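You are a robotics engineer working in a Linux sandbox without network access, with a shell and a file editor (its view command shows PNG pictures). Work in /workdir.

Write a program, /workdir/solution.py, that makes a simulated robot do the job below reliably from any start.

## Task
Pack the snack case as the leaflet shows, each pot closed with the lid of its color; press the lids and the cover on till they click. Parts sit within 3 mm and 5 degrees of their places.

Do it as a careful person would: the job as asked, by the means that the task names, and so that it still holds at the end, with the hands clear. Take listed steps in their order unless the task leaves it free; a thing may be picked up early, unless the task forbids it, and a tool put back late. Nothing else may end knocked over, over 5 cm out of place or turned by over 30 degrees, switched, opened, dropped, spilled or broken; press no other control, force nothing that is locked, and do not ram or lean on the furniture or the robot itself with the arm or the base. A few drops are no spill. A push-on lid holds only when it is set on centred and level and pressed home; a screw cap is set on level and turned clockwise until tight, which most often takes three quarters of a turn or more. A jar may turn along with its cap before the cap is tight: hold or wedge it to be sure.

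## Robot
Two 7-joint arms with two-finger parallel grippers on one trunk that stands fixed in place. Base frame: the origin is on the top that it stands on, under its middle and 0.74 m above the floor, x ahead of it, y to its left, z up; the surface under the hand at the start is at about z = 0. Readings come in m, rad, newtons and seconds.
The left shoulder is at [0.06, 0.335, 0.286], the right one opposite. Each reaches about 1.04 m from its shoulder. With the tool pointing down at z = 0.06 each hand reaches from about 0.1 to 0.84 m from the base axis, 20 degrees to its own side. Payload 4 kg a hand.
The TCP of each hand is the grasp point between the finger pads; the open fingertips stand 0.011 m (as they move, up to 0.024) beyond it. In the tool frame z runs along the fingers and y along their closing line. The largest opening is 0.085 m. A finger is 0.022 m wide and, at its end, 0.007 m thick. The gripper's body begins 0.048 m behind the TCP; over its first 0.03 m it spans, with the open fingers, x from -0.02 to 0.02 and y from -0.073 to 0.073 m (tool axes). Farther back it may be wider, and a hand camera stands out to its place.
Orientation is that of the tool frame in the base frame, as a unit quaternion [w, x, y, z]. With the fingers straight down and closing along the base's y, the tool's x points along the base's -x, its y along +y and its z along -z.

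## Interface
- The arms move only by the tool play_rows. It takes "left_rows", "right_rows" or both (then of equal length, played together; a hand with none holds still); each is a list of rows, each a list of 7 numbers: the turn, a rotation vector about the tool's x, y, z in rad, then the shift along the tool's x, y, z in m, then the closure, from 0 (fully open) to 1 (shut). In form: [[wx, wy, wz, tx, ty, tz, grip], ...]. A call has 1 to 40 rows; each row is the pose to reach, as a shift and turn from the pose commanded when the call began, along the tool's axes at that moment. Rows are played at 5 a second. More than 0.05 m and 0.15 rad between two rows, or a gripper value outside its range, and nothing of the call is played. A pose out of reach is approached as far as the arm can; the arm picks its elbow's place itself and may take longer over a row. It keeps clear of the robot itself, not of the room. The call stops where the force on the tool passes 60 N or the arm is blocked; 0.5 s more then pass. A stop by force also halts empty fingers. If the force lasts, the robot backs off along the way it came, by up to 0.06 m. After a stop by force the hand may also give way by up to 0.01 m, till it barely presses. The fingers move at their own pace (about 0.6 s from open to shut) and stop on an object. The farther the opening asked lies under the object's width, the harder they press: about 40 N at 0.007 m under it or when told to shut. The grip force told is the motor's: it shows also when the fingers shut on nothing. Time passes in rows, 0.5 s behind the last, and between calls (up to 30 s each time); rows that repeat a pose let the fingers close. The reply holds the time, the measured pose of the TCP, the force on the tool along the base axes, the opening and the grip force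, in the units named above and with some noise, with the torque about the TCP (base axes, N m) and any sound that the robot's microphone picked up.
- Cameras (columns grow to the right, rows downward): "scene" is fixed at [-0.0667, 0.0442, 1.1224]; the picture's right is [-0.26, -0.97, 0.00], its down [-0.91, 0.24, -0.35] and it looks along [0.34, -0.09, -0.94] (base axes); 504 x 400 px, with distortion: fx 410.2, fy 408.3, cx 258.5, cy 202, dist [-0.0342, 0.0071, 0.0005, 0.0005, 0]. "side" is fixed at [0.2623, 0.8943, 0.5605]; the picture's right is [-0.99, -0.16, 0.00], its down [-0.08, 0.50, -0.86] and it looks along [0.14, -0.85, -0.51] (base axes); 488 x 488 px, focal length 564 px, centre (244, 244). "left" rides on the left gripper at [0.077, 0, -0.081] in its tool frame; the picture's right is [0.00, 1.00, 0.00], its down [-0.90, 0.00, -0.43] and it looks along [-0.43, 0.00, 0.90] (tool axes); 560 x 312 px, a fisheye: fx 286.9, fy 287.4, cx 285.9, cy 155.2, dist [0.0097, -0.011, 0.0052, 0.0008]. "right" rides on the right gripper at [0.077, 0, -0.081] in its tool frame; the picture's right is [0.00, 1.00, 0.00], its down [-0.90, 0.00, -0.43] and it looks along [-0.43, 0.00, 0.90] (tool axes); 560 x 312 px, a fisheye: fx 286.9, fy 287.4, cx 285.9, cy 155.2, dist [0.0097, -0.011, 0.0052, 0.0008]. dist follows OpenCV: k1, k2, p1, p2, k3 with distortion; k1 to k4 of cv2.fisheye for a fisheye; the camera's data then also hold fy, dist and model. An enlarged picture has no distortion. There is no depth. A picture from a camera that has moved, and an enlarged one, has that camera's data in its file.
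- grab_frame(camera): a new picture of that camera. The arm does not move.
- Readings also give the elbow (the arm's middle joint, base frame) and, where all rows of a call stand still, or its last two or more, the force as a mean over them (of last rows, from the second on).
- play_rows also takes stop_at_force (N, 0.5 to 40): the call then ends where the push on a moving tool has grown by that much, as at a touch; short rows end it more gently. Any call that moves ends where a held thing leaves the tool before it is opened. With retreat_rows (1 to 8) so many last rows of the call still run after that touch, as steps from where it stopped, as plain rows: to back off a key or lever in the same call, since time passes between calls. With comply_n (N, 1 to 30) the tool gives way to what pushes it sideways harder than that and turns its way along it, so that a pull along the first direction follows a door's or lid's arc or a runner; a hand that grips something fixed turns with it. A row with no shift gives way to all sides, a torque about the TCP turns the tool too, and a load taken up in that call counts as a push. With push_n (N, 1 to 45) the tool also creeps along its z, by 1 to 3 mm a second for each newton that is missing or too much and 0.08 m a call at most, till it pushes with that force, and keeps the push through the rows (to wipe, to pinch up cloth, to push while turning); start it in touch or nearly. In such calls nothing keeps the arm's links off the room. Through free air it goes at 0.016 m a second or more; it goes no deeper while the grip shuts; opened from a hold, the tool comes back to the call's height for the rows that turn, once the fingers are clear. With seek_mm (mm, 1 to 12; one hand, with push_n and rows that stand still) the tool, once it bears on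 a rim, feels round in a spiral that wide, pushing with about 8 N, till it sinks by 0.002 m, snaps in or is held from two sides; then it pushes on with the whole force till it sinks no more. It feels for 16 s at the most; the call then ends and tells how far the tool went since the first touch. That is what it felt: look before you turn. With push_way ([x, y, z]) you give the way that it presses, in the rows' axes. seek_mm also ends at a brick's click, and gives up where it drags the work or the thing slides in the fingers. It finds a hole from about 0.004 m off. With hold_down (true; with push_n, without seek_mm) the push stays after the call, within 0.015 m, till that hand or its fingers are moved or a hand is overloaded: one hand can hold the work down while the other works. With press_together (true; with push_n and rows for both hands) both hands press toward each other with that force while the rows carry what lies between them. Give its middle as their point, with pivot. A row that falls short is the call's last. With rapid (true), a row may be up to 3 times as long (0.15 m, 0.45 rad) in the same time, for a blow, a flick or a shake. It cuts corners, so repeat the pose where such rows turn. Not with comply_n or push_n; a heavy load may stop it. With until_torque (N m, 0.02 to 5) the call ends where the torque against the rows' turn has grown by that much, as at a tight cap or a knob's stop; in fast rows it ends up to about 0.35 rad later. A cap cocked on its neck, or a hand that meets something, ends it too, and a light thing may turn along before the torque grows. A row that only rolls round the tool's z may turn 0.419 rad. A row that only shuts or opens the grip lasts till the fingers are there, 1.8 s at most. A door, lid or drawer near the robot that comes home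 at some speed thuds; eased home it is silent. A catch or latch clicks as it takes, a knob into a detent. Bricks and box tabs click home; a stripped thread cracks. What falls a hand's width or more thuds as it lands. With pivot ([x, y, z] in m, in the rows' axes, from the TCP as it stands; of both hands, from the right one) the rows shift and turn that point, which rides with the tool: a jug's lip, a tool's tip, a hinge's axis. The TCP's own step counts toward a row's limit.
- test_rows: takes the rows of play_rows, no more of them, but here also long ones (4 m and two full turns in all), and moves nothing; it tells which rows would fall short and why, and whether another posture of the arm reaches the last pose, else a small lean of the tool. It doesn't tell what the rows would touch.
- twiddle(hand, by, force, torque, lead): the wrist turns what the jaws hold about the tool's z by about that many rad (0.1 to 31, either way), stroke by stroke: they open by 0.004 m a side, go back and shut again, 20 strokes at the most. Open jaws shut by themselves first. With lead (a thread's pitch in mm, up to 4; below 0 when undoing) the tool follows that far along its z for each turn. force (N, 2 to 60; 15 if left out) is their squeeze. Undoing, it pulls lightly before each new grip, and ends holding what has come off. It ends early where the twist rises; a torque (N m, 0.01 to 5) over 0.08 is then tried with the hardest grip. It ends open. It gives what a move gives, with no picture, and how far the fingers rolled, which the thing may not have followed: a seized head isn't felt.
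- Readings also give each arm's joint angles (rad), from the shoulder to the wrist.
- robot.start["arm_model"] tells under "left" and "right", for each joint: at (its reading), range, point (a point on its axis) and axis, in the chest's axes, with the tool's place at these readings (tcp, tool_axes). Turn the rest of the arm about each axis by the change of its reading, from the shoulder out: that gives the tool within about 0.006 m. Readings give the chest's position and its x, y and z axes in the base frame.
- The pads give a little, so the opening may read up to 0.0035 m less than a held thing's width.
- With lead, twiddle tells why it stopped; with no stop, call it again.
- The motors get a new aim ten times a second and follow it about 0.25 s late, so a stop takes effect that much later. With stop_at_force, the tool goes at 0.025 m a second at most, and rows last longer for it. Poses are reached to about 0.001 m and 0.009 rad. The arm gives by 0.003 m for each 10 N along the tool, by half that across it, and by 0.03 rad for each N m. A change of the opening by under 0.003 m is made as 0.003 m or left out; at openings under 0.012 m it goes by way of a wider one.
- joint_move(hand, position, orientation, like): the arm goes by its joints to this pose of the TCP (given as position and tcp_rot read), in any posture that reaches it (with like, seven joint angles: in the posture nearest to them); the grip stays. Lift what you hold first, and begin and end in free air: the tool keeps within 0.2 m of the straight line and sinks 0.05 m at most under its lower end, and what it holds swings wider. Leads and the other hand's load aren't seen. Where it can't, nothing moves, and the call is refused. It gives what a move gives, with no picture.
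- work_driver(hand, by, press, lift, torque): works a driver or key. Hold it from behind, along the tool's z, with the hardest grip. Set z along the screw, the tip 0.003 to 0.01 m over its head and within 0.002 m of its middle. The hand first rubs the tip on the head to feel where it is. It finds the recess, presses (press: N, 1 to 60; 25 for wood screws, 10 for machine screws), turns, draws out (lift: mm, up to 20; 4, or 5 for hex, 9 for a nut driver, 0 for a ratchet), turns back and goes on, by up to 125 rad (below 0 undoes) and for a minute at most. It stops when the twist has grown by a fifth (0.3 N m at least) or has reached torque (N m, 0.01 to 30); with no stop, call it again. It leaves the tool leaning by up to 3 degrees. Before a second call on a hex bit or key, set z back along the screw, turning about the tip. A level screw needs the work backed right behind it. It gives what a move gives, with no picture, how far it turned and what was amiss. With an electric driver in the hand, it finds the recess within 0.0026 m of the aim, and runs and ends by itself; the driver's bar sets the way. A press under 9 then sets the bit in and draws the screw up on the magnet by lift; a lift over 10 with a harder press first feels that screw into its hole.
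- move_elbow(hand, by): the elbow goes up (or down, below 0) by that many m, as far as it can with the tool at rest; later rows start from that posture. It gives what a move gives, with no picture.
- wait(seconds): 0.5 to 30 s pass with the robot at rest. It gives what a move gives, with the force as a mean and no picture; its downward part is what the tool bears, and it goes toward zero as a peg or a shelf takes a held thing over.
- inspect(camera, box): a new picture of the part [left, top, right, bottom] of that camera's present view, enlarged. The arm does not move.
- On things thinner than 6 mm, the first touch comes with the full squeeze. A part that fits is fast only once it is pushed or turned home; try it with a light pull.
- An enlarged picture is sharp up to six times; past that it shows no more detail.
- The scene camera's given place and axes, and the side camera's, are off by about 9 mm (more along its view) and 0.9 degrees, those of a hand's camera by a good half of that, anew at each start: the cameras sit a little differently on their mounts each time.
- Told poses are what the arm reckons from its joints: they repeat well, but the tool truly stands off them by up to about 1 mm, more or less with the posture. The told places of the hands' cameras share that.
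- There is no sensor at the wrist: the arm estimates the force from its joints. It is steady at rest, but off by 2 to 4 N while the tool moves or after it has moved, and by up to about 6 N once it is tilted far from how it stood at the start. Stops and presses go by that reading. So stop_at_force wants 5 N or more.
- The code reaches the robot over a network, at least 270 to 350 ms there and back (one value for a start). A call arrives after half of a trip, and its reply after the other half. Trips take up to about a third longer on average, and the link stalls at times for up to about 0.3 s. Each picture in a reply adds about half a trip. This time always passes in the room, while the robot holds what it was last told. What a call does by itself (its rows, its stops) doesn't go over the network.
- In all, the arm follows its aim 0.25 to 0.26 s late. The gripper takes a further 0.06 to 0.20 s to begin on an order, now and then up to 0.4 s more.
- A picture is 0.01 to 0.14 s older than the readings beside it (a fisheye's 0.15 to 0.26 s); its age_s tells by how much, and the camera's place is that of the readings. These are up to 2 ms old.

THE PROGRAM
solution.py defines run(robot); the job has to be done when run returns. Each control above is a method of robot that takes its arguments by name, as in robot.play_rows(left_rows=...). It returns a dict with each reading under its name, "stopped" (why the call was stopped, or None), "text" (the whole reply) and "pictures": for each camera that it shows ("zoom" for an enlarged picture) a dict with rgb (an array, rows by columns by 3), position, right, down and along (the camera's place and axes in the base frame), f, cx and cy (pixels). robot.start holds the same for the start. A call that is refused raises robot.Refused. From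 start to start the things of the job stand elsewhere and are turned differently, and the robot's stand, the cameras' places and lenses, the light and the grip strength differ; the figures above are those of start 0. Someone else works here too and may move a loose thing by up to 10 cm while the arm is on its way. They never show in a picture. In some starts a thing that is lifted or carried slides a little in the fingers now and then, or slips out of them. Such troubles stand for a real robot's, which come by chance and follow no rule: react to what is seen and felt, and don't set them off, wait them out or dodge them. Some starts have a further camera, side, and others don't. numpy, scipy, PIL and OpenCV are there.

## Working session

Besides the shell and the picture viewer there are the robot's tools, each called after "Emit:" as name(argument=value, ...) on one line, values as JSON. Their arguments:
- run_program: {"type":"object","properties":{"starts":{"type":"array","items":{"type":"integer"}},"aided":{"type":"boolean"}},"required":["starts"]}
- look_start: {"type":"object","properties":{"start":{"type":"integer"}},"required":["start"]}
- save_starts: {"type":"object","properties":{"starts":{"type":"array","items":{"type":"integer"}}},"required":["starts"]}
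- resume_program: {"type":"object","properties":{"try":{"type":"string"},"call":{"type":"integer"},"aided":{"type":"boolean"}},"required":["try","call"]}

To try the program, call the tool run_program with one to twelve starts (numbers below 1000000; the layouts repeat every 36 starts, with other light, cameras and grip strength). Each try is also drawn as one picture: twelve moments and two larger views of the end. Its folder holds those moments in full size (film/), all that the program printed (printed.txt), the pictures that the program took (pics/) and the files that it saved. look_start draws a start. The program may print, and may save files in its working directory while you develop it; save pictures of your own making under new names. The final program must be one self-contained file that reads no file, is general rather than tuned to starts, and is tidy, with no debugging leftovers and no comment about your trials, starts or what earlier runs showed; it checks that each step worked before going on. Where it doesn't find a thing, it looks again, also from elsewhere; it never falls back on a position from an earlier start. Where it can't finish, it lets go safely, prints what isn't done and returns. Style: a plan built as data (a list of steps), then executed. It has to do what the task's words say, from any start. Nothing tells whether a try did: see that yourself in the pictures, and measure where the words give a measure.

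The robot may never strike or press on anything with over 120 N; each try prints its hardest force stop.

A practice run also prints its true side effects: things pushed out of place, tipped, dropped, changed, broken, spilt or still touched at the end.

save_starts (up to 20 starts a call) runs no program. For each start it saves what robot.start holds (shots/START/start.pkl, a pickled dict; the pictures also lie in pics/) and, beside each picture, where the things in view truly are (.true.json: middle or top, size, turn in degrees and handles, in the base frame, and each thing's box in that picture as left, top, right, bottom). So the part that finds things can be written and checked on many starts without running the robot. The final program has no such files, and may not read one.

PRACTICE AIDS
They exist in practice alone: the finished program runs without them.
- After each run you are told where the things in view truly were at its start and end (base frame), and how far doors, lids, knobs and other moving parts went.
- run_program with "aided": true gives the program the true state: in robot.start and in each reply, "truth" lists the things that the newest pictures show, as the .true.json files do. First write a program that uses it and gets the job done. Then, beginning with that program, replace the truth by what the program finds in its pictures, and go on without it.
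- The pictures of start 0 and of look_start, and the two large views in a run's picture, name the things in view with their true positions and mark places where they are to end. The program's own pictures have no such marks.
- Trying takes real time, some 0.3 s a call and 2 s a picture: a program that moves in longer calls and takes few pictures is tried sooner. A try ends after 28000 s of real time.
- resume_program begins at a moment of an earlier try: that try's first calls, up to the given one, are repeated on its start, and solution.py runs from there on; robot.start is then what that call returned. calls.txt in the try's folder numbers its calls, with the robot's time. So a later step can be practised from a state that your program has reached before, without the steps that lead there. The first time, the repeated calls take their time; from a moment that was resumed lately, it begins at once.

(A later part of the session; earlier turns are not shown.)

View /workdir/dev/view/m.png

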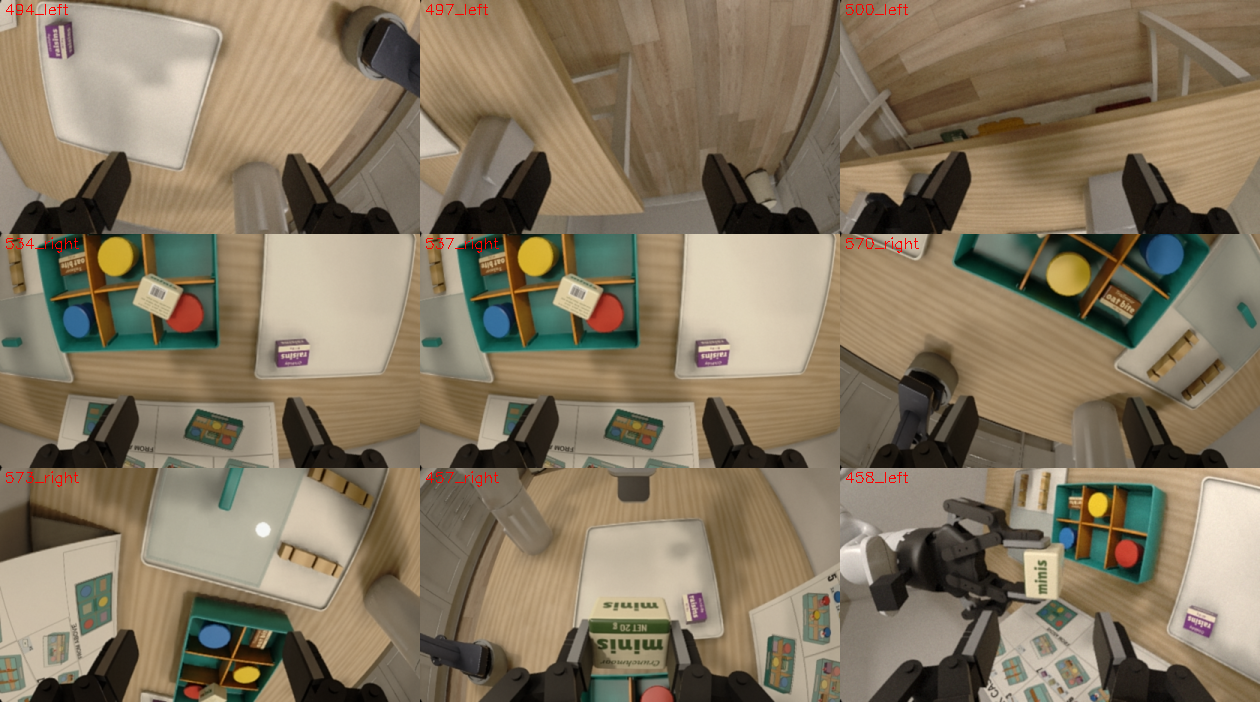

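```bash
cd /workdir && ls && cmp solution.py dev/final_046.py && wc -l src/*.py && cat dev/build.sh && cat src/a_base.py
```

```text
__pycache__
dev
pics
runs
shots
solution.py
src
start0
   185 src/a_base.py
   623 src/b_vision.py
   373 src/c_arm.py
   201 src/d_grasp.py
   282 src/e_scene.py
   519 src/f_job.py
  2183 total
#!/bin/bash
# build.sh dev|drop|final
cd /workdir; F="src/a_base.py src/b_vision.py src/c_arm.py src/d_grasp.py src/e_scene.py src/f_job.py"
case "$1" in final) cat $F;; drop) cat $F dev/tw.py dev/hook.py dev/drop.py;; *) cat $F dev/tw.py dev/hook.py;; esac > solution.py
python3 -m py_compile solution.py && wc -l solution.py
"""Pack the snack case as its leaflet shows.

The plan is a list of steps.  For each step a part is found by its colours, measured
by fitting its outline in the hand cameras, gripped, measured again in the fingers,
set into its seat by feel, and checked in a last picture.

Poses are 4 x 4 matrices in the base frame.  A thing's origin is the middle of its
underside, with x along its long side.  Lengths are in metres, angles in radians.
"""
import contextlib
import functools
import itertools
import math
from dataclasses import dataclass

import cv2
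import numpy as np
from scipy import linalg, ndimage
from scipy.spatial.transform import Rotation

# ---------------------------------------------------------------------------------
# The things and the plan
# ---------------------------------------------------------------------------------


@dataclass(frozen=True)
class Thing:
    name: str
    kind: str
    size: tuple
    colour: str
    rounding: float = 0.0   # of its edges


CASE = Thing("snack case", "case", (0.246, 0.166, 0.056), "teal", 0.001)
TRAYS = [Thing("snack tray", "tray", (0.28, 0.28, 0.012), "white", 0.002),
         Thing("divider tray", "tray", (0.28, 0.32, 0.012), "white", 0.002)]
RACK = Thing("rack", "rack", (0.14, 0.11, 0.025), "brown")
LEAFLET = Thing("leaflet", "leaflet", (0.42, 0.153, 0.265), "white")
COVER = Thing("cover", "cover", (0.253, 0.173, 0.030), "teal", 0.003)
LONG_DIVIDER = Thing("long divider", "divider", (0.238, 0.003, 0.042), "orange")
SHORT_DIVIDERS = [Thing(f"{order} short divider", "divider", (0.158, 0.003, 0.042), "orange")
                  for order in ("first", "second")]
POTS = {colour: Thing(f"{colour} pot", "pot", (0.042, 0.042, 0.036), colour)
        for colour in ("blue", "yellow", "red")}
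LIDS = {colour: Thing(f"{colour} lid", "lid", (0.049, 0.049, 0.011), colour) for colour in POTS}
OAT_BITE = Thing("oat bite pack", "pack", (0.054, 0.030, 0.020), "brown", 0.0025)
CRACKERS = Thing("cracker pack", "pack", (0.046, 0.042, 0.030), "cream", 0.0025)
RAISINS = Thing("raisin box", "pack", (0.050, 0.036, 0.022), "purple", 0.0006)
DIVIDERS = [LONG_DIVIDER, *SHORT_DIVIDERS]
SMALL_THINGS = [*POTS.values(), *LIDS.values(), OAT_BITE, CRACKERS, RAISINS]

WALL = 0.003
FLOOR = 0.006        # inside of the case
TRAY_FLOOR = 0.005
RACK_FLOOR = 0.009
CELL = 0.08         # from one short divider to the other
COLUMN, ROW = 0.0804, 0.0404    # from the middle of the case to the middles of the cells
LID_SEAT = 0.029     # underside of a closed lid over the underside of its pot
COVER_SEAT = 0.048   # underside of the closed cover over the underside of the case
LOOSE = 0.002        # a lid or the cover lies this much higher before it clicks
HANDLE = (0.060, 0.016, 0.018)


@dataclass(frozen=True)
class Step:
    """Put a thing on its support: x runs to the robot's right, y away from the label."""
    thing: Thing
    support: Thing
    seat: tuple
    turn: float = 0.0
    clicks: bool = False


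PLAN = [
    Step(LONG_DIVIDER, CASE, (0, 0, FLOOR)),
    Step(SHORT_DIVIDERS[0], CASE, (-CELL / 2, 0, FLOOR), math.pi / 2),
    Step(SHORT_DIVIDERS[1], CASE, (CELL / 2, 0, FLOOR), math.pi / 2),
    Step(POTS["blue"], CASE, (COLUMN, ROW, FLOOR)),
    Step(POTS["yellow"], CASE, (0, -ROW, FLOOR)),
    Step(POTS["red"], CASE, (-COLUMN, ROW, FLOOR)),
    Step(LIDS["blue"], POTS["blue"], (0, 0, LID_SEAT), clicks=True),
    Step(LIDS["yellow"], POTS["yellow"], (0, 0, LID_SEAT), clicks=True),
    Step(LIDS["red"], POTS["red"], (0, 0, LID_SEAT), clicks=True),
    Step(OAT_BITE, CASE, (COLUMN, -ROW, FLOOR)),
    Step(CRACKERS, CASE, (0, ROW, FLOOR)),
    Step(RAISINS, CASE, (-COLUMN, -ROW, FLOOR)),
    Step(COVER, CASE, (0, 0, COVER_SEAT), clicks=True),
]


class Setback(Exception):
    """A move or a check went wrong; the step may be tried again."""


class NotFound(Setback):
    """A search of the whole table was in vain."""


# ---------------------------------------------------------------------------------
# Poses
# ---------------------------------------------------------------------------------

UP = np.array([0.0, 0.0, 1.0])


def pose(position=(0, 0, 0), turn=(0, 0, 0)):
    """A pose from a position and a rotation vector."""
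    matrix = np.eye(4)
    matrix[:3, :3] = cv2.Rodrigues(np.asarray(turn, float))[0]
    matrix[:3, 3] = position
    return matrix


def upright(position, yaw=0.0):
    return pose(position, (0, 0, yaw))


def tool_pose(position, yaw=0.0, lean=0.0):
    """Fingers down, the camera trailing the heading `yaw`; a lean over 0 raises the camera."""
    return upright(position, yaw) @ pose(turn=(0, math.pi + lean, 0))


def tool_angles(tool):
    """The yaw and lean of a tool pose."""
    return math.atan2(-tool[0, 1], tool[1, 1]), math.atan2(tool[2, 0], -tool[2, 2])


def shifted(matrix, shift):
    return pose(shift) @ matrix


def inverse(matrix):
    return np.linalg.inv(matrix)


def apply(matrix, points):
    """Points moved by a pose, or by each of a stack of poses."""
    return np.asarray(points) @ np.swapaxes(matrix[..., :3, :3], -1, -2) + matrix[..., None, :3, 3]


def yaw_of(matrix):
    return math.atan2(matrix[1, 0], matrix[0, 0])


def tilt_of(matrix):
    return math.acos(np.clip(matrix[2, 2], -1, 1))


def is_upright(matrix):
    return tilt_of(matrix) < 0.01


def turn_of(matrix):
    return Rotation.from_matrix(matrix[:3, :3]).as_rotvec()


def wrap(angle, period=2 * math.pi):
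    return (angle + period / 2) % period - period / 2


def distance(one, other):
    """The level distance between two poses."""
    return float(np.linalg.norm(one[:2, 3] - other[:2, 3]))


def same_pose(one, other, shift, turn):
    between = inverse(one) @ other
    return np.linalg.norm(between[:3, 3]) < shift and np.linalg.norm(turn_of(between)) < turn


def turn_between(one, other):
    """The shortest turn from one unit vector to another."""
    return unit(np.cross(one, other)) * math.acos(np.clip(np.dot(one, other), -1, 1))


def turned(matrix, turn, pivot):
    """A pose turned about a point, both given in its own frame."""
    return matrix @ pose(pivot, turn) @ pose(-np.asarray(pivot))


def unit(vectors):
    return vectors / np.maximum(np.linalg.norm(vectors, axis=-1, keepdims=True), 1e-12)
```

```bash
cd /workdir && cat src/d_grasp.py
```

```text
# ---------------------------------------------------------------------------------
# Choosing a grip
# ---------------------------------------------------------------------------------

HOVER = 0.075        # a hand looks at a thing from this far over its grip
LEANS = np.radians(np.arange(-35, 50, 5))
SIGHT_LINE = np.linspace((0.027, 0, -0.055, 0), (0.077, 0, -0.081 - HOVER, 0), 8)    # to the hovering camera
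TIGHT_GAP = 0.001    # between a finger and a thing, where there is no more room
AWKWARD = 6.0        # a grasp that costs more serves only to set a thing aside


@dataclass(frozen=True)
class Style:
    """How a kind of thing is handled."""
    depths: dict        # heights of the fingertips over its underside, each with a cost
    gaps: tuple         # open on each side of it: to take it; to leave it, or where room is short
    squeeze: float      # opening asked under its width
    lean_cost: float
    carry: float        # height of its underside on the way
    clear: float        # this far over its seat, it touches nothing
    watched: bool = False   # the other hand's camera has to see it in the fingers


STYLES = {
    "divider": Style({0.018: 0, 0.022: 0.4}, (0.008, 0.005), 0.008, 1.0, 0.095, 0.056, watched=True),
    "pot": Style({0.012: 0, 0.015: 0.4, 0.018: 0.8, 0.022: 1.2}, (0.004, 0.002), 0.0065, 4.0, 0.074, 0.006),
    "lid": Style({0.0015: 0, 0.0077: 2.0}, (0.004, 0.002), 0.008, 8.0, 0.095, 0.012),
    "pack": Style({0.004: 0, 0.007: 0.4, 0.01: 0.8, 0.013: 1.2, 0.016: 1.6}, (0.004, 0.002), 0.006, 4.0, 0.074, 0.006),
    "cover": Style({0.014: 0}, (0.008, 0.005), 0.008, 8.0, 0.090, 0.015, watched=True),
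}


@dataclass
class Grasp:
    hand: str
    grip: np.ndarray    # the thing's pose in the tool frame
    seat: np.ndarray    # the pose that the thing is to be brought to; None to set it aside
    cost: float


def grip_width(thing):
    return HANDLE[1] if thing.kind == "cover" else thing.size[1]


def grip_middle(thing):
    return UP * (thing.size[2] - HANDLE[2] / 2 if thing.kind == "cover" else thing.size[2] / 2)


def width_in(thing, grip):
    """A thing's width along the line on which the fingers close."""
    across = np.abs(grip[1, :3])
    if is_round(thing):
        return math.hypot(*across[:2]) * thing.size[0] + across[2] * thing.size[2]
    return across @ (HANDLE if thing.kind == "cover" else thing.size)


def flattened(thing, grip):
    """A thing's pose in the tool frame once the pads have turned it flat between them."""
    across = grip[1, :3]
    nearness = np.abs(across) / np.add(HANDLE if thing is COVER else thing.size, 0.02)     # it tips to a narrow side
    flat = unit(across * ((1, 1, 0) if is_round(thing) else nearness == nearness.max()))
    return turned(grip, turn_between(flat, across), grip_middle(thing))


def can_stand(grip):
    """Whether the hand can lean far enough to set its load down upright."""
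    return tilt_of(grip) > math.pi - 0.8


def grip_shapes(thing):
    """The ways to hold an upright thing: its poses in the tool frame, each with a cost."""
    style, width = STYLES[thing.kind], grip_width(thing)
    yaws = np.arange(24) * math.pi / 12 if is_round(thing) else (0, math.pi)
    shifts = {0.0: 0.0}
    if thing.kind == "divider":
        shifts = {shift: 15 * abs(shift) for shift in np.arange(-6, 7) * 0.01}
    for yaw, lean, shift, depth in itertools.product(yaws, LEANS, shifts, style.depths):
        overlap = thing.size[2] - depth
        if overlap < 0.007 and (abs(lean) > 0.2 or thing.kind != "lid"):
            continue
        low_corner = (math.copysign(PAD_HALF_WIDTH, -lean) if lean else 0, 0, tip_reach(width))
        bite = min(PAD_HALF_WIDTH * math.cos(lean), 0.3 * overlap / max(abs(math.tan(lean)), 1e-9))
        corner_x = math.copysign(bite, lean) if lean else 0
        tool = upright((shift, 0, depth), yaw) @ tool_pose((corner_x, 0, 0), 0, lean) @ pose(-np.array(low_corner))
        yield inverse(tool), style.lean_cost * abs(lean) + 0.5 * (lean < 0) + shifts[shift] + style.depths[depth]


def rough_grips(thing, where):
    """The ways to hold a thing however it lies, from above and by its middle; a divider nearer to an end."""
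    headings = np.arctan2(where[1, :3], where[0, :3])
    yaws = headings[2] + np.arange(72) * math.pi / 36 if is_round(thing) else np.add.outer(
        headings, np.arange(4) * math.pi / 2).ravel()
    shifts = (-0.06, -0.03, 0.03, 0.06) if thing.kind == "divider" else (0,)
    asides = (0, -0.002, 0.002) if is_round(thing) and abs(where[2, 2]) < 0.7 else (0,)     # it rolls into the grip
    widest = 0.03 if thing is COVER else 0.066
    low = max(corners_of(thing, where)[:, 2].min(), 0) + 0.001 * (thing.kind != "divider")
    for yaw, lean, shift, depth in itertools.product(yaws, LEANS, shifts, (0.006, 0.002, -0.002)):
        middle = apply(where, [grip_middle(thing) + (shift, 0, 0)])[0]
        depth = min(depth, (middle[2] - low - PAD_HALF_WIDTH * abs(math.sin(lean))) / math.cos(lean))
        grip = inverse(tool_pose(middle, yaw, lean)) @ where
        flat = flattened(thing, grip)
        askew = np.linalg.norm(turn_of(inverse(grip) @ flat))
        if (askew < 0.3 or not is_round(thing)) and width_in(thing, grip) < widest and depth >= -0.002:
            turning = math.pi - tilt_of(flat) if can_stand(flat) else 1.5 + 20 * (0.06 - abs(shift)) * bool(shift)
            for aside in asides:
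                yield (shifted(grip, (0, aside, tip_reach(width_in(thing, flat)) - depth)),
                       6 * askew + 3 * abs(lean) + 2 * turning - 200 * depth + 500 * abs(aside))


def ease(hand, tools, balls, solids):
    """What it costs a hand to work at these poses; infinite where it cannot."""
    tools = np.asarray(tools)
    spare, twist = posture(hand, tools)
    spare = np.minimum(spare, posture(hand, shifted(tools, UP * HOVER))[0])
    from_end = math.pi - np.abs(twist - math.pi)
    costs = np.full(len(tools), np.inf)
    able = (spare > 0.003) & (from_end > DEAD_TWIST + 0.08)
    if able.any():
        gap = clearance(balls, tools[able], solids)
        body_gap = clearance(balls, tools[able], ROBOT_SOLIDS)
        sight_gap = clearance(SIGHT_LINE, tools[able], ROBOT_SOLIDS[:3])
        cost = (400 * np.maximum(0.004 - gap, 0) + 20 * np.maximum(0.02 - gap, 0)
                + 60 * np.maximum(0.025 - body_gap, 0) + 30 * np.maximum(0.025 - spare[able], 0)
                + 100 * np.maximum(0.025 - sight_gap, 0) + np.maximum(0.7 - from_end[able], 0))
        costs[able] = np.where((gap > 0.0005) & (body_gap > 0.003), cost, np.inf)
    return costs


def leaving_balls(thing):
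    return hand_balls(grip_width(thing) + 2 * STYLES[thing.kind].gaps[1])


def with_seats(hand, thing, grips, costs, seats, solids):
    """Grips as grasps, each with the seat that is easiest for it, if there are seats."""
    grips, costs = grips[np.isfinite(costs)], costs[np.isfinite(costs)]
    if not (seats and len(grips)):
        return [Grasp(hand, grip, None, cost) for grip, cost in zip(grips, costs)]
    totals = costs + np.array([ease(hand, seat @ inverse(grips), leaving_balls(thing), solids) for seat in seats])
    return [Grasp(hand, grip, seats[best], cost)
            for grip, best, cost in zip(grips, totals.argmin(0), totals.min(0)) if np.isfinite(cost)]


def grasps(thing, where, seats, solids, gap):
    """All ways for either hand to bring a thing to one of the seats, or just to take it; the best first."""
    shapes = [*(grip_shapes(thing) if is_upright(where) else ()), *(() if seats else rough_grips(thing, where))]
    widths = [math.ceil(width_in(thing, grip) / 0.001 - 0.01) * 0.001 for grip, _ in shapes]
    found = []
    for hand, width in itertools.product(SHOULDERS, set(widths)):
        grips, costs = map(np.array, zip(*itertools.compress(shapes, np.equal(widths, width))))
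        taking = np.vstack([hand_balls(width + 2 * gap), hand_balls(width + 0.001)])
        costs = costs + ease(hand, where @ inverse(grips), taking, solids)
        found += with_seats(hand, thing, grips, costs, seats, solids)
    return sorted(found, key=lambda grasp: grasp.cost)


def equal_seats(thing, seat):
    """The poses that count as a seat; a pack's print has to face as the leaflet shows."""
    count = 24 if is_round(thing) else 1 if thing.kind == "pack" else 2
    return [seat @ upright((0, 0, 0), 2 * math.pi * index / count) for index in range(count)]


# ---------------------------------------------------------------------------------
# From hand to hand
# ---------------------------------------------------------------------------------

MEETING = np.array([0.36, 0.0, 0.27])
BACK = pose((0, 0, -0.09))      # from where a hand comes straight in
PASSING_GAP = 0.006


def station(arm, tool):
    """The pose with the fingers down, beside the meeting place, from which a hand swings to a tool pose."""
    swing = pose(MEETING + (0, arm.side * 0.22, 0), turn_between(tool[:3, 2], -UP))
    return swing @ shifted(tool, -tool[:3, 3])


def receiving_grasps(giver, taker, seats, solids):
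    """The grasps on a hand's load that keep the other hand clear of it, the best first."""
    thing = giver.load
    grips, costs = map(np.array, zip(*grip_shapes(thing)))
    balls = hand_balls(grip_width(thing) + 2 * PASSING_GAP)
    gaps = np.ones(len(grips))
    for where, half in [*finger_blocks(np.eye(4), giver.span + PASSING_GAP), *body_blocks(np.eye(4))]:
        for back in (0, 0.015, 0.035):
            points = apply(inverse(where) @ giver.grip @ inverse(grips), balls[:, :3] - UP * back)
            beyond = np.linalg.norm(np.maximum(np.abs(points) - half, 0), axis=-1)
            gaps = np.minimum(gaps, (beyond - balls[:, 3]).min(1))
    costs = np.where(gaps > 0.0005, costs + 400 * np.maximum(0.008 - gaps, 0), np.inf)
    return sorted(with_seats(taker.hand, thing, grips, costs, seats, solids), key=lambda grasp: grasp.cost)


def meetings(giver, taker, between, solids):
    """The giver's tool poses at which the hands face each other, the taker's tool being at `between` from it."""
    facing = pose(turn=turn_between(unit(UP - between[:3, 2]), (0, -giver.side, 0)))
    tools = np.array([pose(MEETING, (0, spin, 0)) @ facing for spin in np.arange(24) * math.pi / 12])
    costs = 4 * tools[:, 2, 2]
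    for arm, poses in ((giver, tools), (taker, tools @ between)):
        costs += ease(arm.hand, poses, arm.balls(), solids) + 0.2 * np.abs(posture(arm.hand, poses)[1] - math.pi)
    return [tools[index] for index in np.argsort(costs) if np.isfinite(costs[index])]
```

```bash
cd /workdir && cat src/f_job.py
```

```text
# ---------------------------------------------------------------------------------
# Packing
# ---------------------------------------------------------------------------------

TRIES = 12          # of one step
CLOSE = 0.002       # a thing is left this near to its seat
SLACK = 0.0006      # more than that, once it has been set right twice
PUSHES = (15, 25, 35, 45)
LAST_PUSH = 0.014   # the arm's give at some 50 N
SAG = 0.15          # an arm that presses down gives outward by this share of what it gives upward


def stray(thing, where, seat):
    """How far a thing's ends lie from where its seat has them: level, and in height."""
    ends = np.outer((-1, 1), (0 if is_round(thing) else thing.size[0] / 2, 0, 0))
    misses = min((apply(where, ends) - apply(seat, way) for way in (ends, ends[::-1])), key=np.linalg.norm)
    return np.linalg.norm(misses[:, :2], axis=1).max(), np.abs(misses[:, 2]).max()


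def has_slid(thing, view, before, now):
    """Whether a held thing has surely moved; along its ray a camera judges less well."""
    middle = middle_of(thing, before)
    slide, ray = middle_of(thing, now) - middle, unit(middle - view.eye)
    return (np.linalg.norm(np.cross(slide, ray)) > 0.0012 or abs(slide @ ray) > 0.0045
            or tilt_of(inverse(before) @ now) > 0.07)


class Packer(Scene):
    """Carries out the steps of the plan."""

    def __init__(self, robot):
        super().__init__(robot)
        self.closed = set()     # the lids and the cover that have clicked
        self.turn = np.eye(4)   # of the chosen seat from the step's own; None to set the load aside
        self.slack = 0.0
        self.tried = []         # tool poses at which a grasp has come to nothing

    def holder(self):
        return next((arm for arm in self.arms if arm.load), None)

    def seat(self, step):
        return self.world[step.support] @ upright(step.seat, step.turn)

    def in_effect(self, step):
        """A closed pot is known and handled by its lid."""
        lid = LIDS.get(step.thing.colour)
        if step.thing.kind == "pot" and lid in self.closed:
            return Step(lid, CASE, (*step.seat[:2], FLOOR + LID_SEAT))
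        return step

    def sits(self, step):
        if step.thing not in self.world or step.support not in self.world:
            return False
        where = self.world[step.thing]
        level, height = stray(step.thing, where, self.seat(step))
        return level < CLOSE + (0.001 if step.clicks else self.slack) and height < 0.005 and is_upright(where)

    def is_done(self, step):
        return step.thing in self.closed if step.clicks else self.sits(self.in_effect(step))

    def carry_out(self, step):
        """Work at a step till it is seen to be done, whatever state it is in."""
        troubles = []
        for attempt in range(TRIES):
            self.slack = SLACK * min(attempt / 2, 1)
            try:
                self.find_missing()
                self.advance(self.in_effect(step))
            except Setback as setback:
                print(f"{step.thing.name}: {setback}")
                self.regroup()
                if troubles.count(str(setback)) >= (1 if step.thing in SMALL_THINGS else 2):
                    self.turn = None
                troubles.append(str(setback))
                if isinstance(setback, NotFound) and troubles.count(str(setback)) > 2:
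                    break
            if self.is_done(step):
                return
        raise Setback(f"the {step.thing.name} would not go into its place")

    def advance(self, step):
        if not self.holder() and not self.sits(step):
            self.take(step)
        if self.holder() and not can_stand(self.holder().grip):
            self.hand_over(self.holder(), step)
        if self.holder() and self.turn is None:
            self.set_aside(self.holder())
        elif self.holder():
            self.put(self.holder(), step)
        if step.clicks and step.thing not in self.closed and self.sits(step):
            self.press(step)

    def regroup(self):
        """After a setback: note what has left the fingers, and raise the hands."""
        for arm in self.arms:
            if arm.load and not arm.holds():
                self.missing[arm.load] = arm.trail[0] @ arm.grip
                arm.load = None
            if arm.tool[2, 3] < 0.11 and not arm.glide(shifted(arm.tool, UP * (0.12 - arm.tool[2, 3]))):
                arm.glide(shifted(arm.tool, (0.04, 0, 0.04)), stop_at_force=8)     # away from the robot's body

    # Taking

    def seats(self, step):
        return equal_seats(step.thing, self.seat(step))

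    def beneath(self, step):
        """The pot beside which the fingers have to pass when they hold its lid."""
        return [POTS[step.thing.colour]] if step.thing.kind == "lid" else []

    def choices(self, step):
        """The grasps to try, each with its gap: those that bring a thing to its seat come first."""
        thing, where = step.thing, self.world[step.thing]
        solids, small = self.solids(thing, *self.beneath(step)), thing in SMALL_THINGS
        aims = [self.seats(step), []][:1 + small] if is_upright(where) else [[]]
        for seats, gap in [*itertools.product(aims, STYLES[thing.kind].gaps), ([], TIGHT_GAP)]:
            fit_for_use = [grasp for grasp in grasps(thing, where, seats, solids, gap)
                           if not (small and seats and grasp.cost > AWKWARD)
                           and not any(same_pose(where @ inverse(grasp.grip), tool, 0.005, 0.3) for tool in self.tried)]
            for arm in sorted(self.arms, key=lambda arm: bool(fit_for_use) and arm.hand != fit_for_use[0].hand):
                yield from [(arm, grasp, gap) for grasp in fit_for_use if grasp.hand == arm.hand][:10]

    def adopt(self, grasp, step):
        self.turn = None if grasp.seat is None else inverse(self.seat(step)) @ grasp.seat

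    def approach(self, step):
        """Choose a grasp, and bring its hand over the thing."""
        for arm, grasp, gap in self.choices(step):
            self.park(self.other(arm))
            arm.opening = width_in(step.thing, grasp.grip) + 2 * gap
            tool = self.world[step.thing] @ inverse(grasp.grip)
            path = arm.route(shifted(tool, UP * HOVER), self.obstacles(arm), then=[tool])
            if path:
                self.tried.append(tool)
                arm.follow(path)
                self.tried.pop()
                self.adopt(grasp, step)
                return arm, grasp.grip
        self.make_room(step.thing)
        raise Setback("no hand could take it where it lay")

    def take(self, step):
        thing, planned = step.thing, self.world[step.thing]
        arm, grip = self.approach(step)
        self.measure(thing, arm.look(), 0.004 if thing.kind == "divider" else 0.012)
        if stray(thing, self.world[thing], planned)[0] > 0.007:
            raise Setback("it has shifted")
        tool = self.world[thing] @ inverse(grip)
        self.tried.append(tool)
        arm.play(paced([arm.tool, shifted(tool, UP * HOVER * 0.8), tool], 0.01, 0.1), stop_at_force=8)
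        self.measure(thing, arm.look(), 0.004)
        off = (inverse(arm.tool) @ self.world[thing] - grip)[:3, 3]
        if np.linalg.norm(off) > 0.003 or not arm.clasp(thing, shifted(grip, off)):
            arm.glide(shifted(tool, UP * HOVER))
            self.lose(thing)
        self.tried.pop()
        del self.world[thing]
        if self.turn is None and thing not in SMALL_THINGS and can_stand(arm.grip):
            for grasp in with_seats(arm.hand, thing, arm.grip[None], np.zeros(1), self.seats(step), self.solids()):
                self.adopt(grasp, step)
        lift = UP * max(STYLES[thing.kind].carry - corners_of(thing, arm.held)[:, 2].min(), 0.03)
        under_post = clearance(arm.balls(), [arm.tool], ROBOT_SOLIDS[:3])[0] < 0.012
        self.move(arm, shifted(arm.tool, lift + 0.03 * under_post * unit(arm.held[:3, 3] * (1, 1, 0))))

    def make_room(self, thing):
        """Take out what sits in the cell into which a thing has fallen, or else shift the thing."""
        fallen = thing in self.contents() and middle_of(thing, self.world[thing])[2] < FLOOR + LID_SEAT
        for step in map(self.in_effect, PLAN if fallen else ()):
            if (step.thing is not thing and step.thing in SMALL_THINGS and step.support is CASE and self.sits(step)
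                    and distance(self.world[thing], self.seat(step)) < CELL * 0.6):
                self.take(step)
                self.set_aside(self.holder())
                self.doubt(thing)
                return
        self.nudge(thing)

    def nudge(self, thing):
        """Draw a thing under the shut fingertips to where there is more room for them."""
        middle = middle_of(thing, self.world[thing])
        goals = self.free_places(thing, middle)[:1]
        if thing in self.contents() and thing in SMALL_THINGS:
            cells = np.array(list(itertools.product((-COLUMN, 0, COLUMN), (-ROW, ROW), [0])))
            off_the_walls = 0.003 * (thing.kind == "lid") * np.sign(cells)      # they are higher than the dividers
            goals = apply(self.world[CASE], cells - off_the_walls)
        way = (min(goals, key=lambda goal: math.dist(goal, middle)) - middle) * (1, 1, 0)
        above = corners_of(thing, self.world[thing])[:, 2].max() - middle[2] + 0.025
        angles = np.array(list(itertools.product(np.arange(24) * math.pi / 12, (0, 0.2, -0.2, 0.4, -0.4))))
        tools = np.array([tool_pose(middle, *angle) @ pose(-UP * tip_reach(0)) for angle in angles])
        self.tried = []
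        self.doubt(thing)
        for arm in self.arms[::1 if middle[1] > 0 else -1]:
            self.park(self.other(arm))
            arm.opening = 0.0
            tool = self.go_to_best(arm, tools, 4 * np.abs(angles[:, 1]), above)
            if tool is not None:
                arm.glide(shifted(tool, -UP * 0.008), 0.004, stop_at_force=6)
                goal = shifted(arm.tool, unit(way) * min(np.linalg.norm(way), 0.04))
                arm.play([arm.tool] * 3 + paced([arm.tool, goal], 0.002, 0.1) + [goal], push_n=6)
                arm.glide(shifted(arm.tool, UP * HOVER), 0.004)
                return

    # Turning over

    def hand_over(self, giver, step):
        """Turn the load right way up by passing it to the other hand."""
        thing, taker = giver.load, self.other(giver)
        self.park(taker)
        taker.opening = grip_width(thing) + 2 * PASSING_GAP
        seats = [] if thing in SMALL_THINGS else self.seats(step)
        for grasp in receiving_grasps(giver, taker, seats, self.solids())[:3]:
            between = giver.grip @ inverse(grasp.grip)
            for tool in meetings(giver, taker, between, self.solids())[:2]:
                with self.swung(giver, [tool]) as there:
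                    with self.swung(taker, [tool @ between @ BACK, tool @ between] if there else []) as met:
                        if met and self.pass_load(giver, taker, grasp.grip):
                            self.adopt(grasp, step)
                            return

    @contextlib.contextmanager
    def swung(self, arm, tools):
        """Have a hand at the first of some poses at the meeting place for a while, if it can reach them all."""
        path = tools and arm.route(station(arm, tools[0]), self.obstacles(arm), then=tools)
        if not path:
            yield False
            return
        arm.follow(path)
        try:
            arm.follow(tools[:1])
            yield True
        finally:
            arm.play(paced([arm.tool, tools[0] @ BACK, station(arm, tools[0])], 0.02, 0.1))

    def pass_load(self, giver, taker, grip):
        thing = giver.load
        if not giver.holds():
            raise Setback("it has slipped out")
        blocks = [block for arm in self.arms for block in finger_blocks(arm.tool, arm.width)]
        sighting = fit(thing, [giver.look(), taker.look()], giver.held, (0.008, 0.001, 0.008, 0.05, 0.2, 0.03),
                       blocks, giver.tool[:3, :3])
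        if sighting.score > SEEN:
            giver.grip = flattened(thing, inverse(giver.tool) @ sighting.where)
        tool = giver.held @ inverse(grip)
        taker.glide(tool @ BACK)
        passed = taker.glide(tool, 0.005, stop_at_force=8) and taker.clasp(thing, grip)
        if passed:
            giver.release(PASSING_GAP)
            giver.glide(giver.tool @ BACK, 0.01)
        return passed

    # Putting

    def move(self, arm, goal, step=0.02, **options):
        """Go straight with a load; tells whether the tool got there."""
        arrived = arm.glide(goal, step, **options)
        if not arm.holds():
            raise Setback("it has slipped out")
        return arrived

    def let_go(self, arm, where):
        """Leave the load at a pose, and raise the hand."""
        self.world[arm.load] = where
        arm.release(STYLES[arm.load.kind].gaps[1])
        arm.glide(shifted(arm.tool, UP * HOVER))

    def set_aside(self, arm):
        """Set the load down where it can be taken with ease; upright, if the grip allows."""
        thing = arm.load
        self.park(self.other(arm))
        stance = np.eye(4) if can_stand(arm.grip) else tool_pose((0, 0, 0)) @ arm.grip
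        corners = corners_of(thing, stance)
        stance = shifted(stance, (*-corners.mean(0)[:2], -corners[:, 2].min()))
        spots = self.free_places(thing, arm.held[:3, 3])
        tools = np.array([upright(spot, yaw) @ stance @ inverse(arm.grip)
                          for spot in spots for yaw in np.arange(12) * math.pi / 6])
        tool = self.go_to_best(arm, tools, np.arange(len(tools)) / len(tools), above=0.04)
        if tool is None:
            raise Setback("there is no room to set it down")
        self.move(arm, shifted(tool, -UP * 0.005), 0.004, stop_at_force=6)
        self.let_go(arm, tool @ arm.grip)
        self.doubt(thing)

    def over_seat(self, arm, step, height):
        """The tool pose that holds the load so high over its seat."""
        return shifted(self.seat(step) @ self.turn, UP * height) @ inverse(arm.grip)

    def post_watcher(self, arm):
        """Set the other hand's camera to see the load along the line on which the fingers close; or None."""
        def cost_of(tool):
            eye = (tool @ watcher.camera)[:3, 3]
            seen = in_sight(eye, outline(arm.load, arm.held, eye)[0], blocks).sum()
            return 3 * abs(math.cos(tool_angles(tool)[0] - tool_angles(arm.tool)[0])) if seen > 12 else math.inf

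        watcher, blocks = self.other(arm), arm.blocks() + blocks_in(self.world)
        return watcher if self.aim_camera(watcher, (*arm.held[:2, 3], 0.065), 0.32, -0.35, cost_of) else None

    def measure_load(self, arm, step, watcher, suspect=False):
        """Renew the grip and the seat from what the cameras show."""
        thing, held, view = arm.load, arm.held, arm.look()
        high = held[2, 3] > STYLES[thing.kind].carry - 0.01
        if high or watcher:
            self.measure_case(view, blocks_of(thing, held), needed=high)
        if high and step.support is not CASE:
            support = self.sight(step.support, view, 0.008, blocks_of(thing, held))
            if support.score > FOUND and support.points > 40:
                self.world[step.support] = support.where
        blocks, axes = blocks_in(self.world), arm.tool[:3, :3]
        if watcher:
            own = fit(thing, [view], held, (0, 0.001, 0, 0, 0, 0.006), blocks, axes)
            seen = self.watch(arm, watcher, own.where if own.score > SEEN else held)
            if seen is None:
                raise Setback("it does not show in the fingers")
            arm.grip = inverse(arm.tool) @ seen
            return
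        own = refit(thing, view, held, (0.014, 0.002, 0.009, 0, 0.25, 0), blocks, axes)
        own = own.where if own.score > SEEN else held
        if suspect or has_slid(thing, view, held, own):
            self.check_grip(arm, inverse(arm.tool) @ own)

    def check_grip(self, arm, likely):
        """Show the load to the other hand's camera; if that cannot see it, go by the likely grip."""
        rise = STYLES[arm.load.kind].carry - arm.held[2, 3]
        if rise > 0.01:
            self.move(arm, shifted(arm.tool, UP * rise))
        seen = self.watch(arm, self.post_watcher(arm), arm.held)
        grip = likely if seen is None else inverse(arm.tool) @ seen
        if not same_pose(grip, arm.grip, 0.0015, 0.06):
            arm.grip = grip

    def watch(self, arm, watcher, held):
        """Where the watcher sees the load, going by the case in the same view; or None."""
        if watcher is None:
            return None
        view = watcher.look(zoom=True)
        case = self.sight_case(view, arm.blocks() + blocks_of(arm.load, held), height_spread=0.001)
        if case is not None:
            view.camera = self.world[CASE] @ inverse(case) @ view.camera
        sighting = refit(arm.load, view, held, (0.014, 0, 0.014, 0, 0.28, 0),
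                         arm.blocks() + blocks_in(self.world), arm.tool[:3, :3])
        return sighting.where if sighting.score > SEEN and sighting.points > 15 else None

    def bring_over(self, arm, step):
        """Carry the load over its seat; turned another way if there is no path to the chosen one."""
        seat, solids = self.seat(step), self.solids(*self.beneath(step))
        turns = inverse(seat) @ np.array(self.seats(step))
        costs = ease(arm.hand, seat @ turns @ inverse(arm.grip), leaving_balls(step.thing), solids)
        for turn in [self.turn, *turns[np.argsort(costs)[:min(6, np.isfinite(costs).sum())]]]:
            self.turn = turn
            goal = self.over_seat(arm, step, STYLES[step.thing.kind].carry - seat[2, 3])
            path = arm.route(goal, self.obstacles(arm))
            if path:
                return arm.follow(path)
        self.park(self.other(arm))
        raise Setback("there is no clear way to its seat")

    def put(self, arm, step):
        thing, style = step.thing, STYLES[step.thing.kind]
        self.bring_over(arm, step)
        watcher = self.post_watcher(arm) if style.watched else None
        self.measure_load(arm, step, watcher)
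        clicks = arm.clicks
        for _ in range(4):
            self.line_up(arm, step, watcher)
            depth = 0.003 if thing.kind == "divider" else 0.0 if step.clicks else 0.0015
            self.move(arm, self.over_seat(arm, step, -depth), 0.003, stop_at_force=6)
            if arm.clicks > clicks or self.has_settled(arm, step):
                break
            self.move(arm, shifted(arm.tool, UP * max(0.004, self.seat(step)[2, 3] + style.clear - arm.held[2, 3])))
            self.measure_load(arm, step, watcher, suspect=True)
            if thing.kind == "divider" and abs(arm.held[2, 0]) > 0.015:    # the end that was caught is pushed up
                self.turn = self.turn @ pose((-math.copysign(0.0007, arm.held[2, 0]), 0, 0))
        else:
            if thing in SMALL_THINGS:
                self.turn = None
            raise Setback("it does not settle in its seat")
        height = self.seat(step)[2, 3] + LOOSE * step.clicks
        self.let_go(arm, upright((*arm.held[:2, 3], height), yaw_of(arm.held)))
        if step.clicks and arm.clicks > clicks:
            self.note_click(step)
        self.check(arm, step)

    def line_up(self, arm, step, watcher):
        """Bring the load to just over its seat."""
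        style = STYLES[step.thing.kind]
        for _ in range(3):
            height = max(arm.held[2, 3] - self.seat(step)[2, 3], style.clear)
            goal = self.over_seat(arm, step, style.clear)
            path = paced([arm.tool, self.over_seat(arm, step, height), goal], 0.005, 0.05)
            if not arm.play(path + [goal], stop_at_force=6):
                raise Setback("something is in its way")
            arm.settle(goal)
            if not (style.watched or step.clicks):
                return
            self.measure_load(arm, step, watcher)
            level, height = stray(step.thing, arm.held, self.seat(step) @ self.turn)
            if level < 0.0008 and abs(height - style.clear) < 0.0025:
                return

    def has_settled(self, arm, step):
        """Whether the load has come down all the way, and on its seat."""
        above = arm.held[2, 3] - self.seat(step)[2, 3] - LOOSE * step.clicks
        if step.thing.kind == "divider" and clearance(hand_balls(arm.width), [arm.tool], self.solids())[0] < 0.002:
            return above < 0.028    # the fingers are held up; it slides down its grooves once they open
        if STYLES[step.thing.kind].watched or above > 0.009:
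            return above < 0.003
        level = upright((0, 0, 0), tool_angles(arm.tool)[0])[:3, :3]
        sighting = refit(step.thing, arm.look(), shifted(arm.held, -UP * above), (0.014, 0.002, 0, 0, 0, 0),
                         blocks_in(self.world), level)
        if sighting.score < 0.8 * SEEN and sighting.points > 30:
            return False
        arm.grip = inverse(arm.tool) @ sighting.where
        if stray(step.thing, arm.held, self.seat(step))[0] > 0.0025:
            return False
        if not step.clicks:
            arm.settle(self.over_seat(arm, step, 0.0003))
        return True

    def check(self, arm, step):
        """See where a thing has come to rest."""
        thing, view = step.thing, arm.look()
        self.measure_case(view)
        if thing.kind == "divider":
            sighting = fit(thing, [view], self.seat(step), (0, 0.004, 0, 0, 0, 0.02), blocks_in(self.world, thing),
                           self.seat(step)[:3, :3])
            if sighting.score < SEEN or stray(thing, sighting.where, self.seat(step))[0] > 0.003:
                self.lose(thing)
            self.world[thing] = self.seat(step)
        else:
            self.measure(thing, view, 0.008 if thing is COVER else 0.015)

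    # Pressing

    def press(self, step):
        """Press a lid or the cover home with the shut fingers."""
        thing = step.thing
        arm = min(self.arms, key=lambda arm: distance(arm.tool, self.world[thing]))
        top = self.seat(step)[:3, 3] + UP * (thing.size[2] + tip_reach(0))
        top[:2] = self.world[thing][:2, 3]
        yaw, lean = tool_angles(arm.tool)
        tools = [tool_pose(top, yaw, way) for way in (0, lean / 2, lean)]
        tool = next((tool for tool in tools if posture(arm.hand, [tool])[0][0] > 0.003), tools[-1])
        arm.opening = 0.0
        arm.travel(shifted(tool, UP * 0.02), self.obstacles(arm))
        arm.glide(shifted(tool, UP * 0.002), 0.004, stop_at_force=6)
        clicks = arm.clicks
        way = unit(SAG * unit((SHOULDERS[arm.hand] - top) * (1, 1, 0)) - UP)
        for force in PUSHES:
            arm.play([arm.aim] * 5, push_n=force, push_way=(way @ arm.tool[:3, :3]).tolist())
            if arm.clicks > clicks:
                break
        else:
            arm.glide(shifted(arm.tool, way * LAST_PUSH), 0.002)
        arm.glide(shifted(arm.aim, -way * 0.04), 0.01)      # the same way back, so as not to drag the thing
        arm.opening = 0.06
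        arm.glide(shifted(tool, UP * (HOVER - 0.02)))
        if arm.clicks > clicks:
            self.note_click(step)
        self.check(arm, step)
        if arm.clicks == clicks:
            self.take(step)

    def note_click(self, step):
        self.closed.add(step.thing)
        self.world[step.thing] = upright((*self.world[step.thing][:2, 3], self.seat(step)[2, 3]),
                                         yaw_of(self.world[step.thing]))
        if step.support is not CASE:
            del self.world[step.support]

    # Beginning and end

    def review(self, steps):
        """Look at the packed case once more, closely at what seems amiss, and put that right."""
        view = self.look_over(self.world[CASE][:3, 3], lean=0.25)
        for thing in self.contents().keys() & SMALL_THINGS if view else ():
            self.measure_case(view, needed=False)
            sighting = self.sight(thing, view, 0.006)
            if sighting.score < SEEN or stray(thing, sighting.where, self.world[thing])[0] > 0.0025:
                with contextlib.suppress(Setback):
                    self.look_closely(thing)
        for step in steps:
            self.slack = SLACK
            if not self.is_done(step):
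                self.carry_out(step)

    def look_closely(self, thing):
        view = self.look_over(self.world[thing][:3, 3], span=0.2, lean=0.2)
        if view:
            self.measure_case(view, needed=False)
            self.measure(thing, view, 0.015)

    def clear_hands(self):
        """Set down what is still held, and bring both hands away."""
        self.regroup()
        with contextlib.suppress(Setback):
            if self.holder():
                self.set_aside(self.holder())
        arm = self.holder()
        if arm:
            arm.glide(shifted(arm.tool, -UP * arm.held[2, 3]), 0.004, stop_at_force=6)
            self.let_go(arm, arm.held)
        for arm in self.arms:
            with contextlib.suppress(Setback):
                self.park(arm)


def run(robot):
    packer = Packer(robot)
    done = 0
    try:
        packer.survey()
        for step in PLAN:
            if step.thing is COVER:
                packer.review(PLAN[:done])
            packer.carry_out(step)
            done += 1
    except (Setback, robot.Refused) as trouble:
        print(f"Stopped: {trouble}.")
    packer.clear_hands()
    for step in PLAN[done:]:
        print(f"Not done: the {step.thing.name} is not in its place.")
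```

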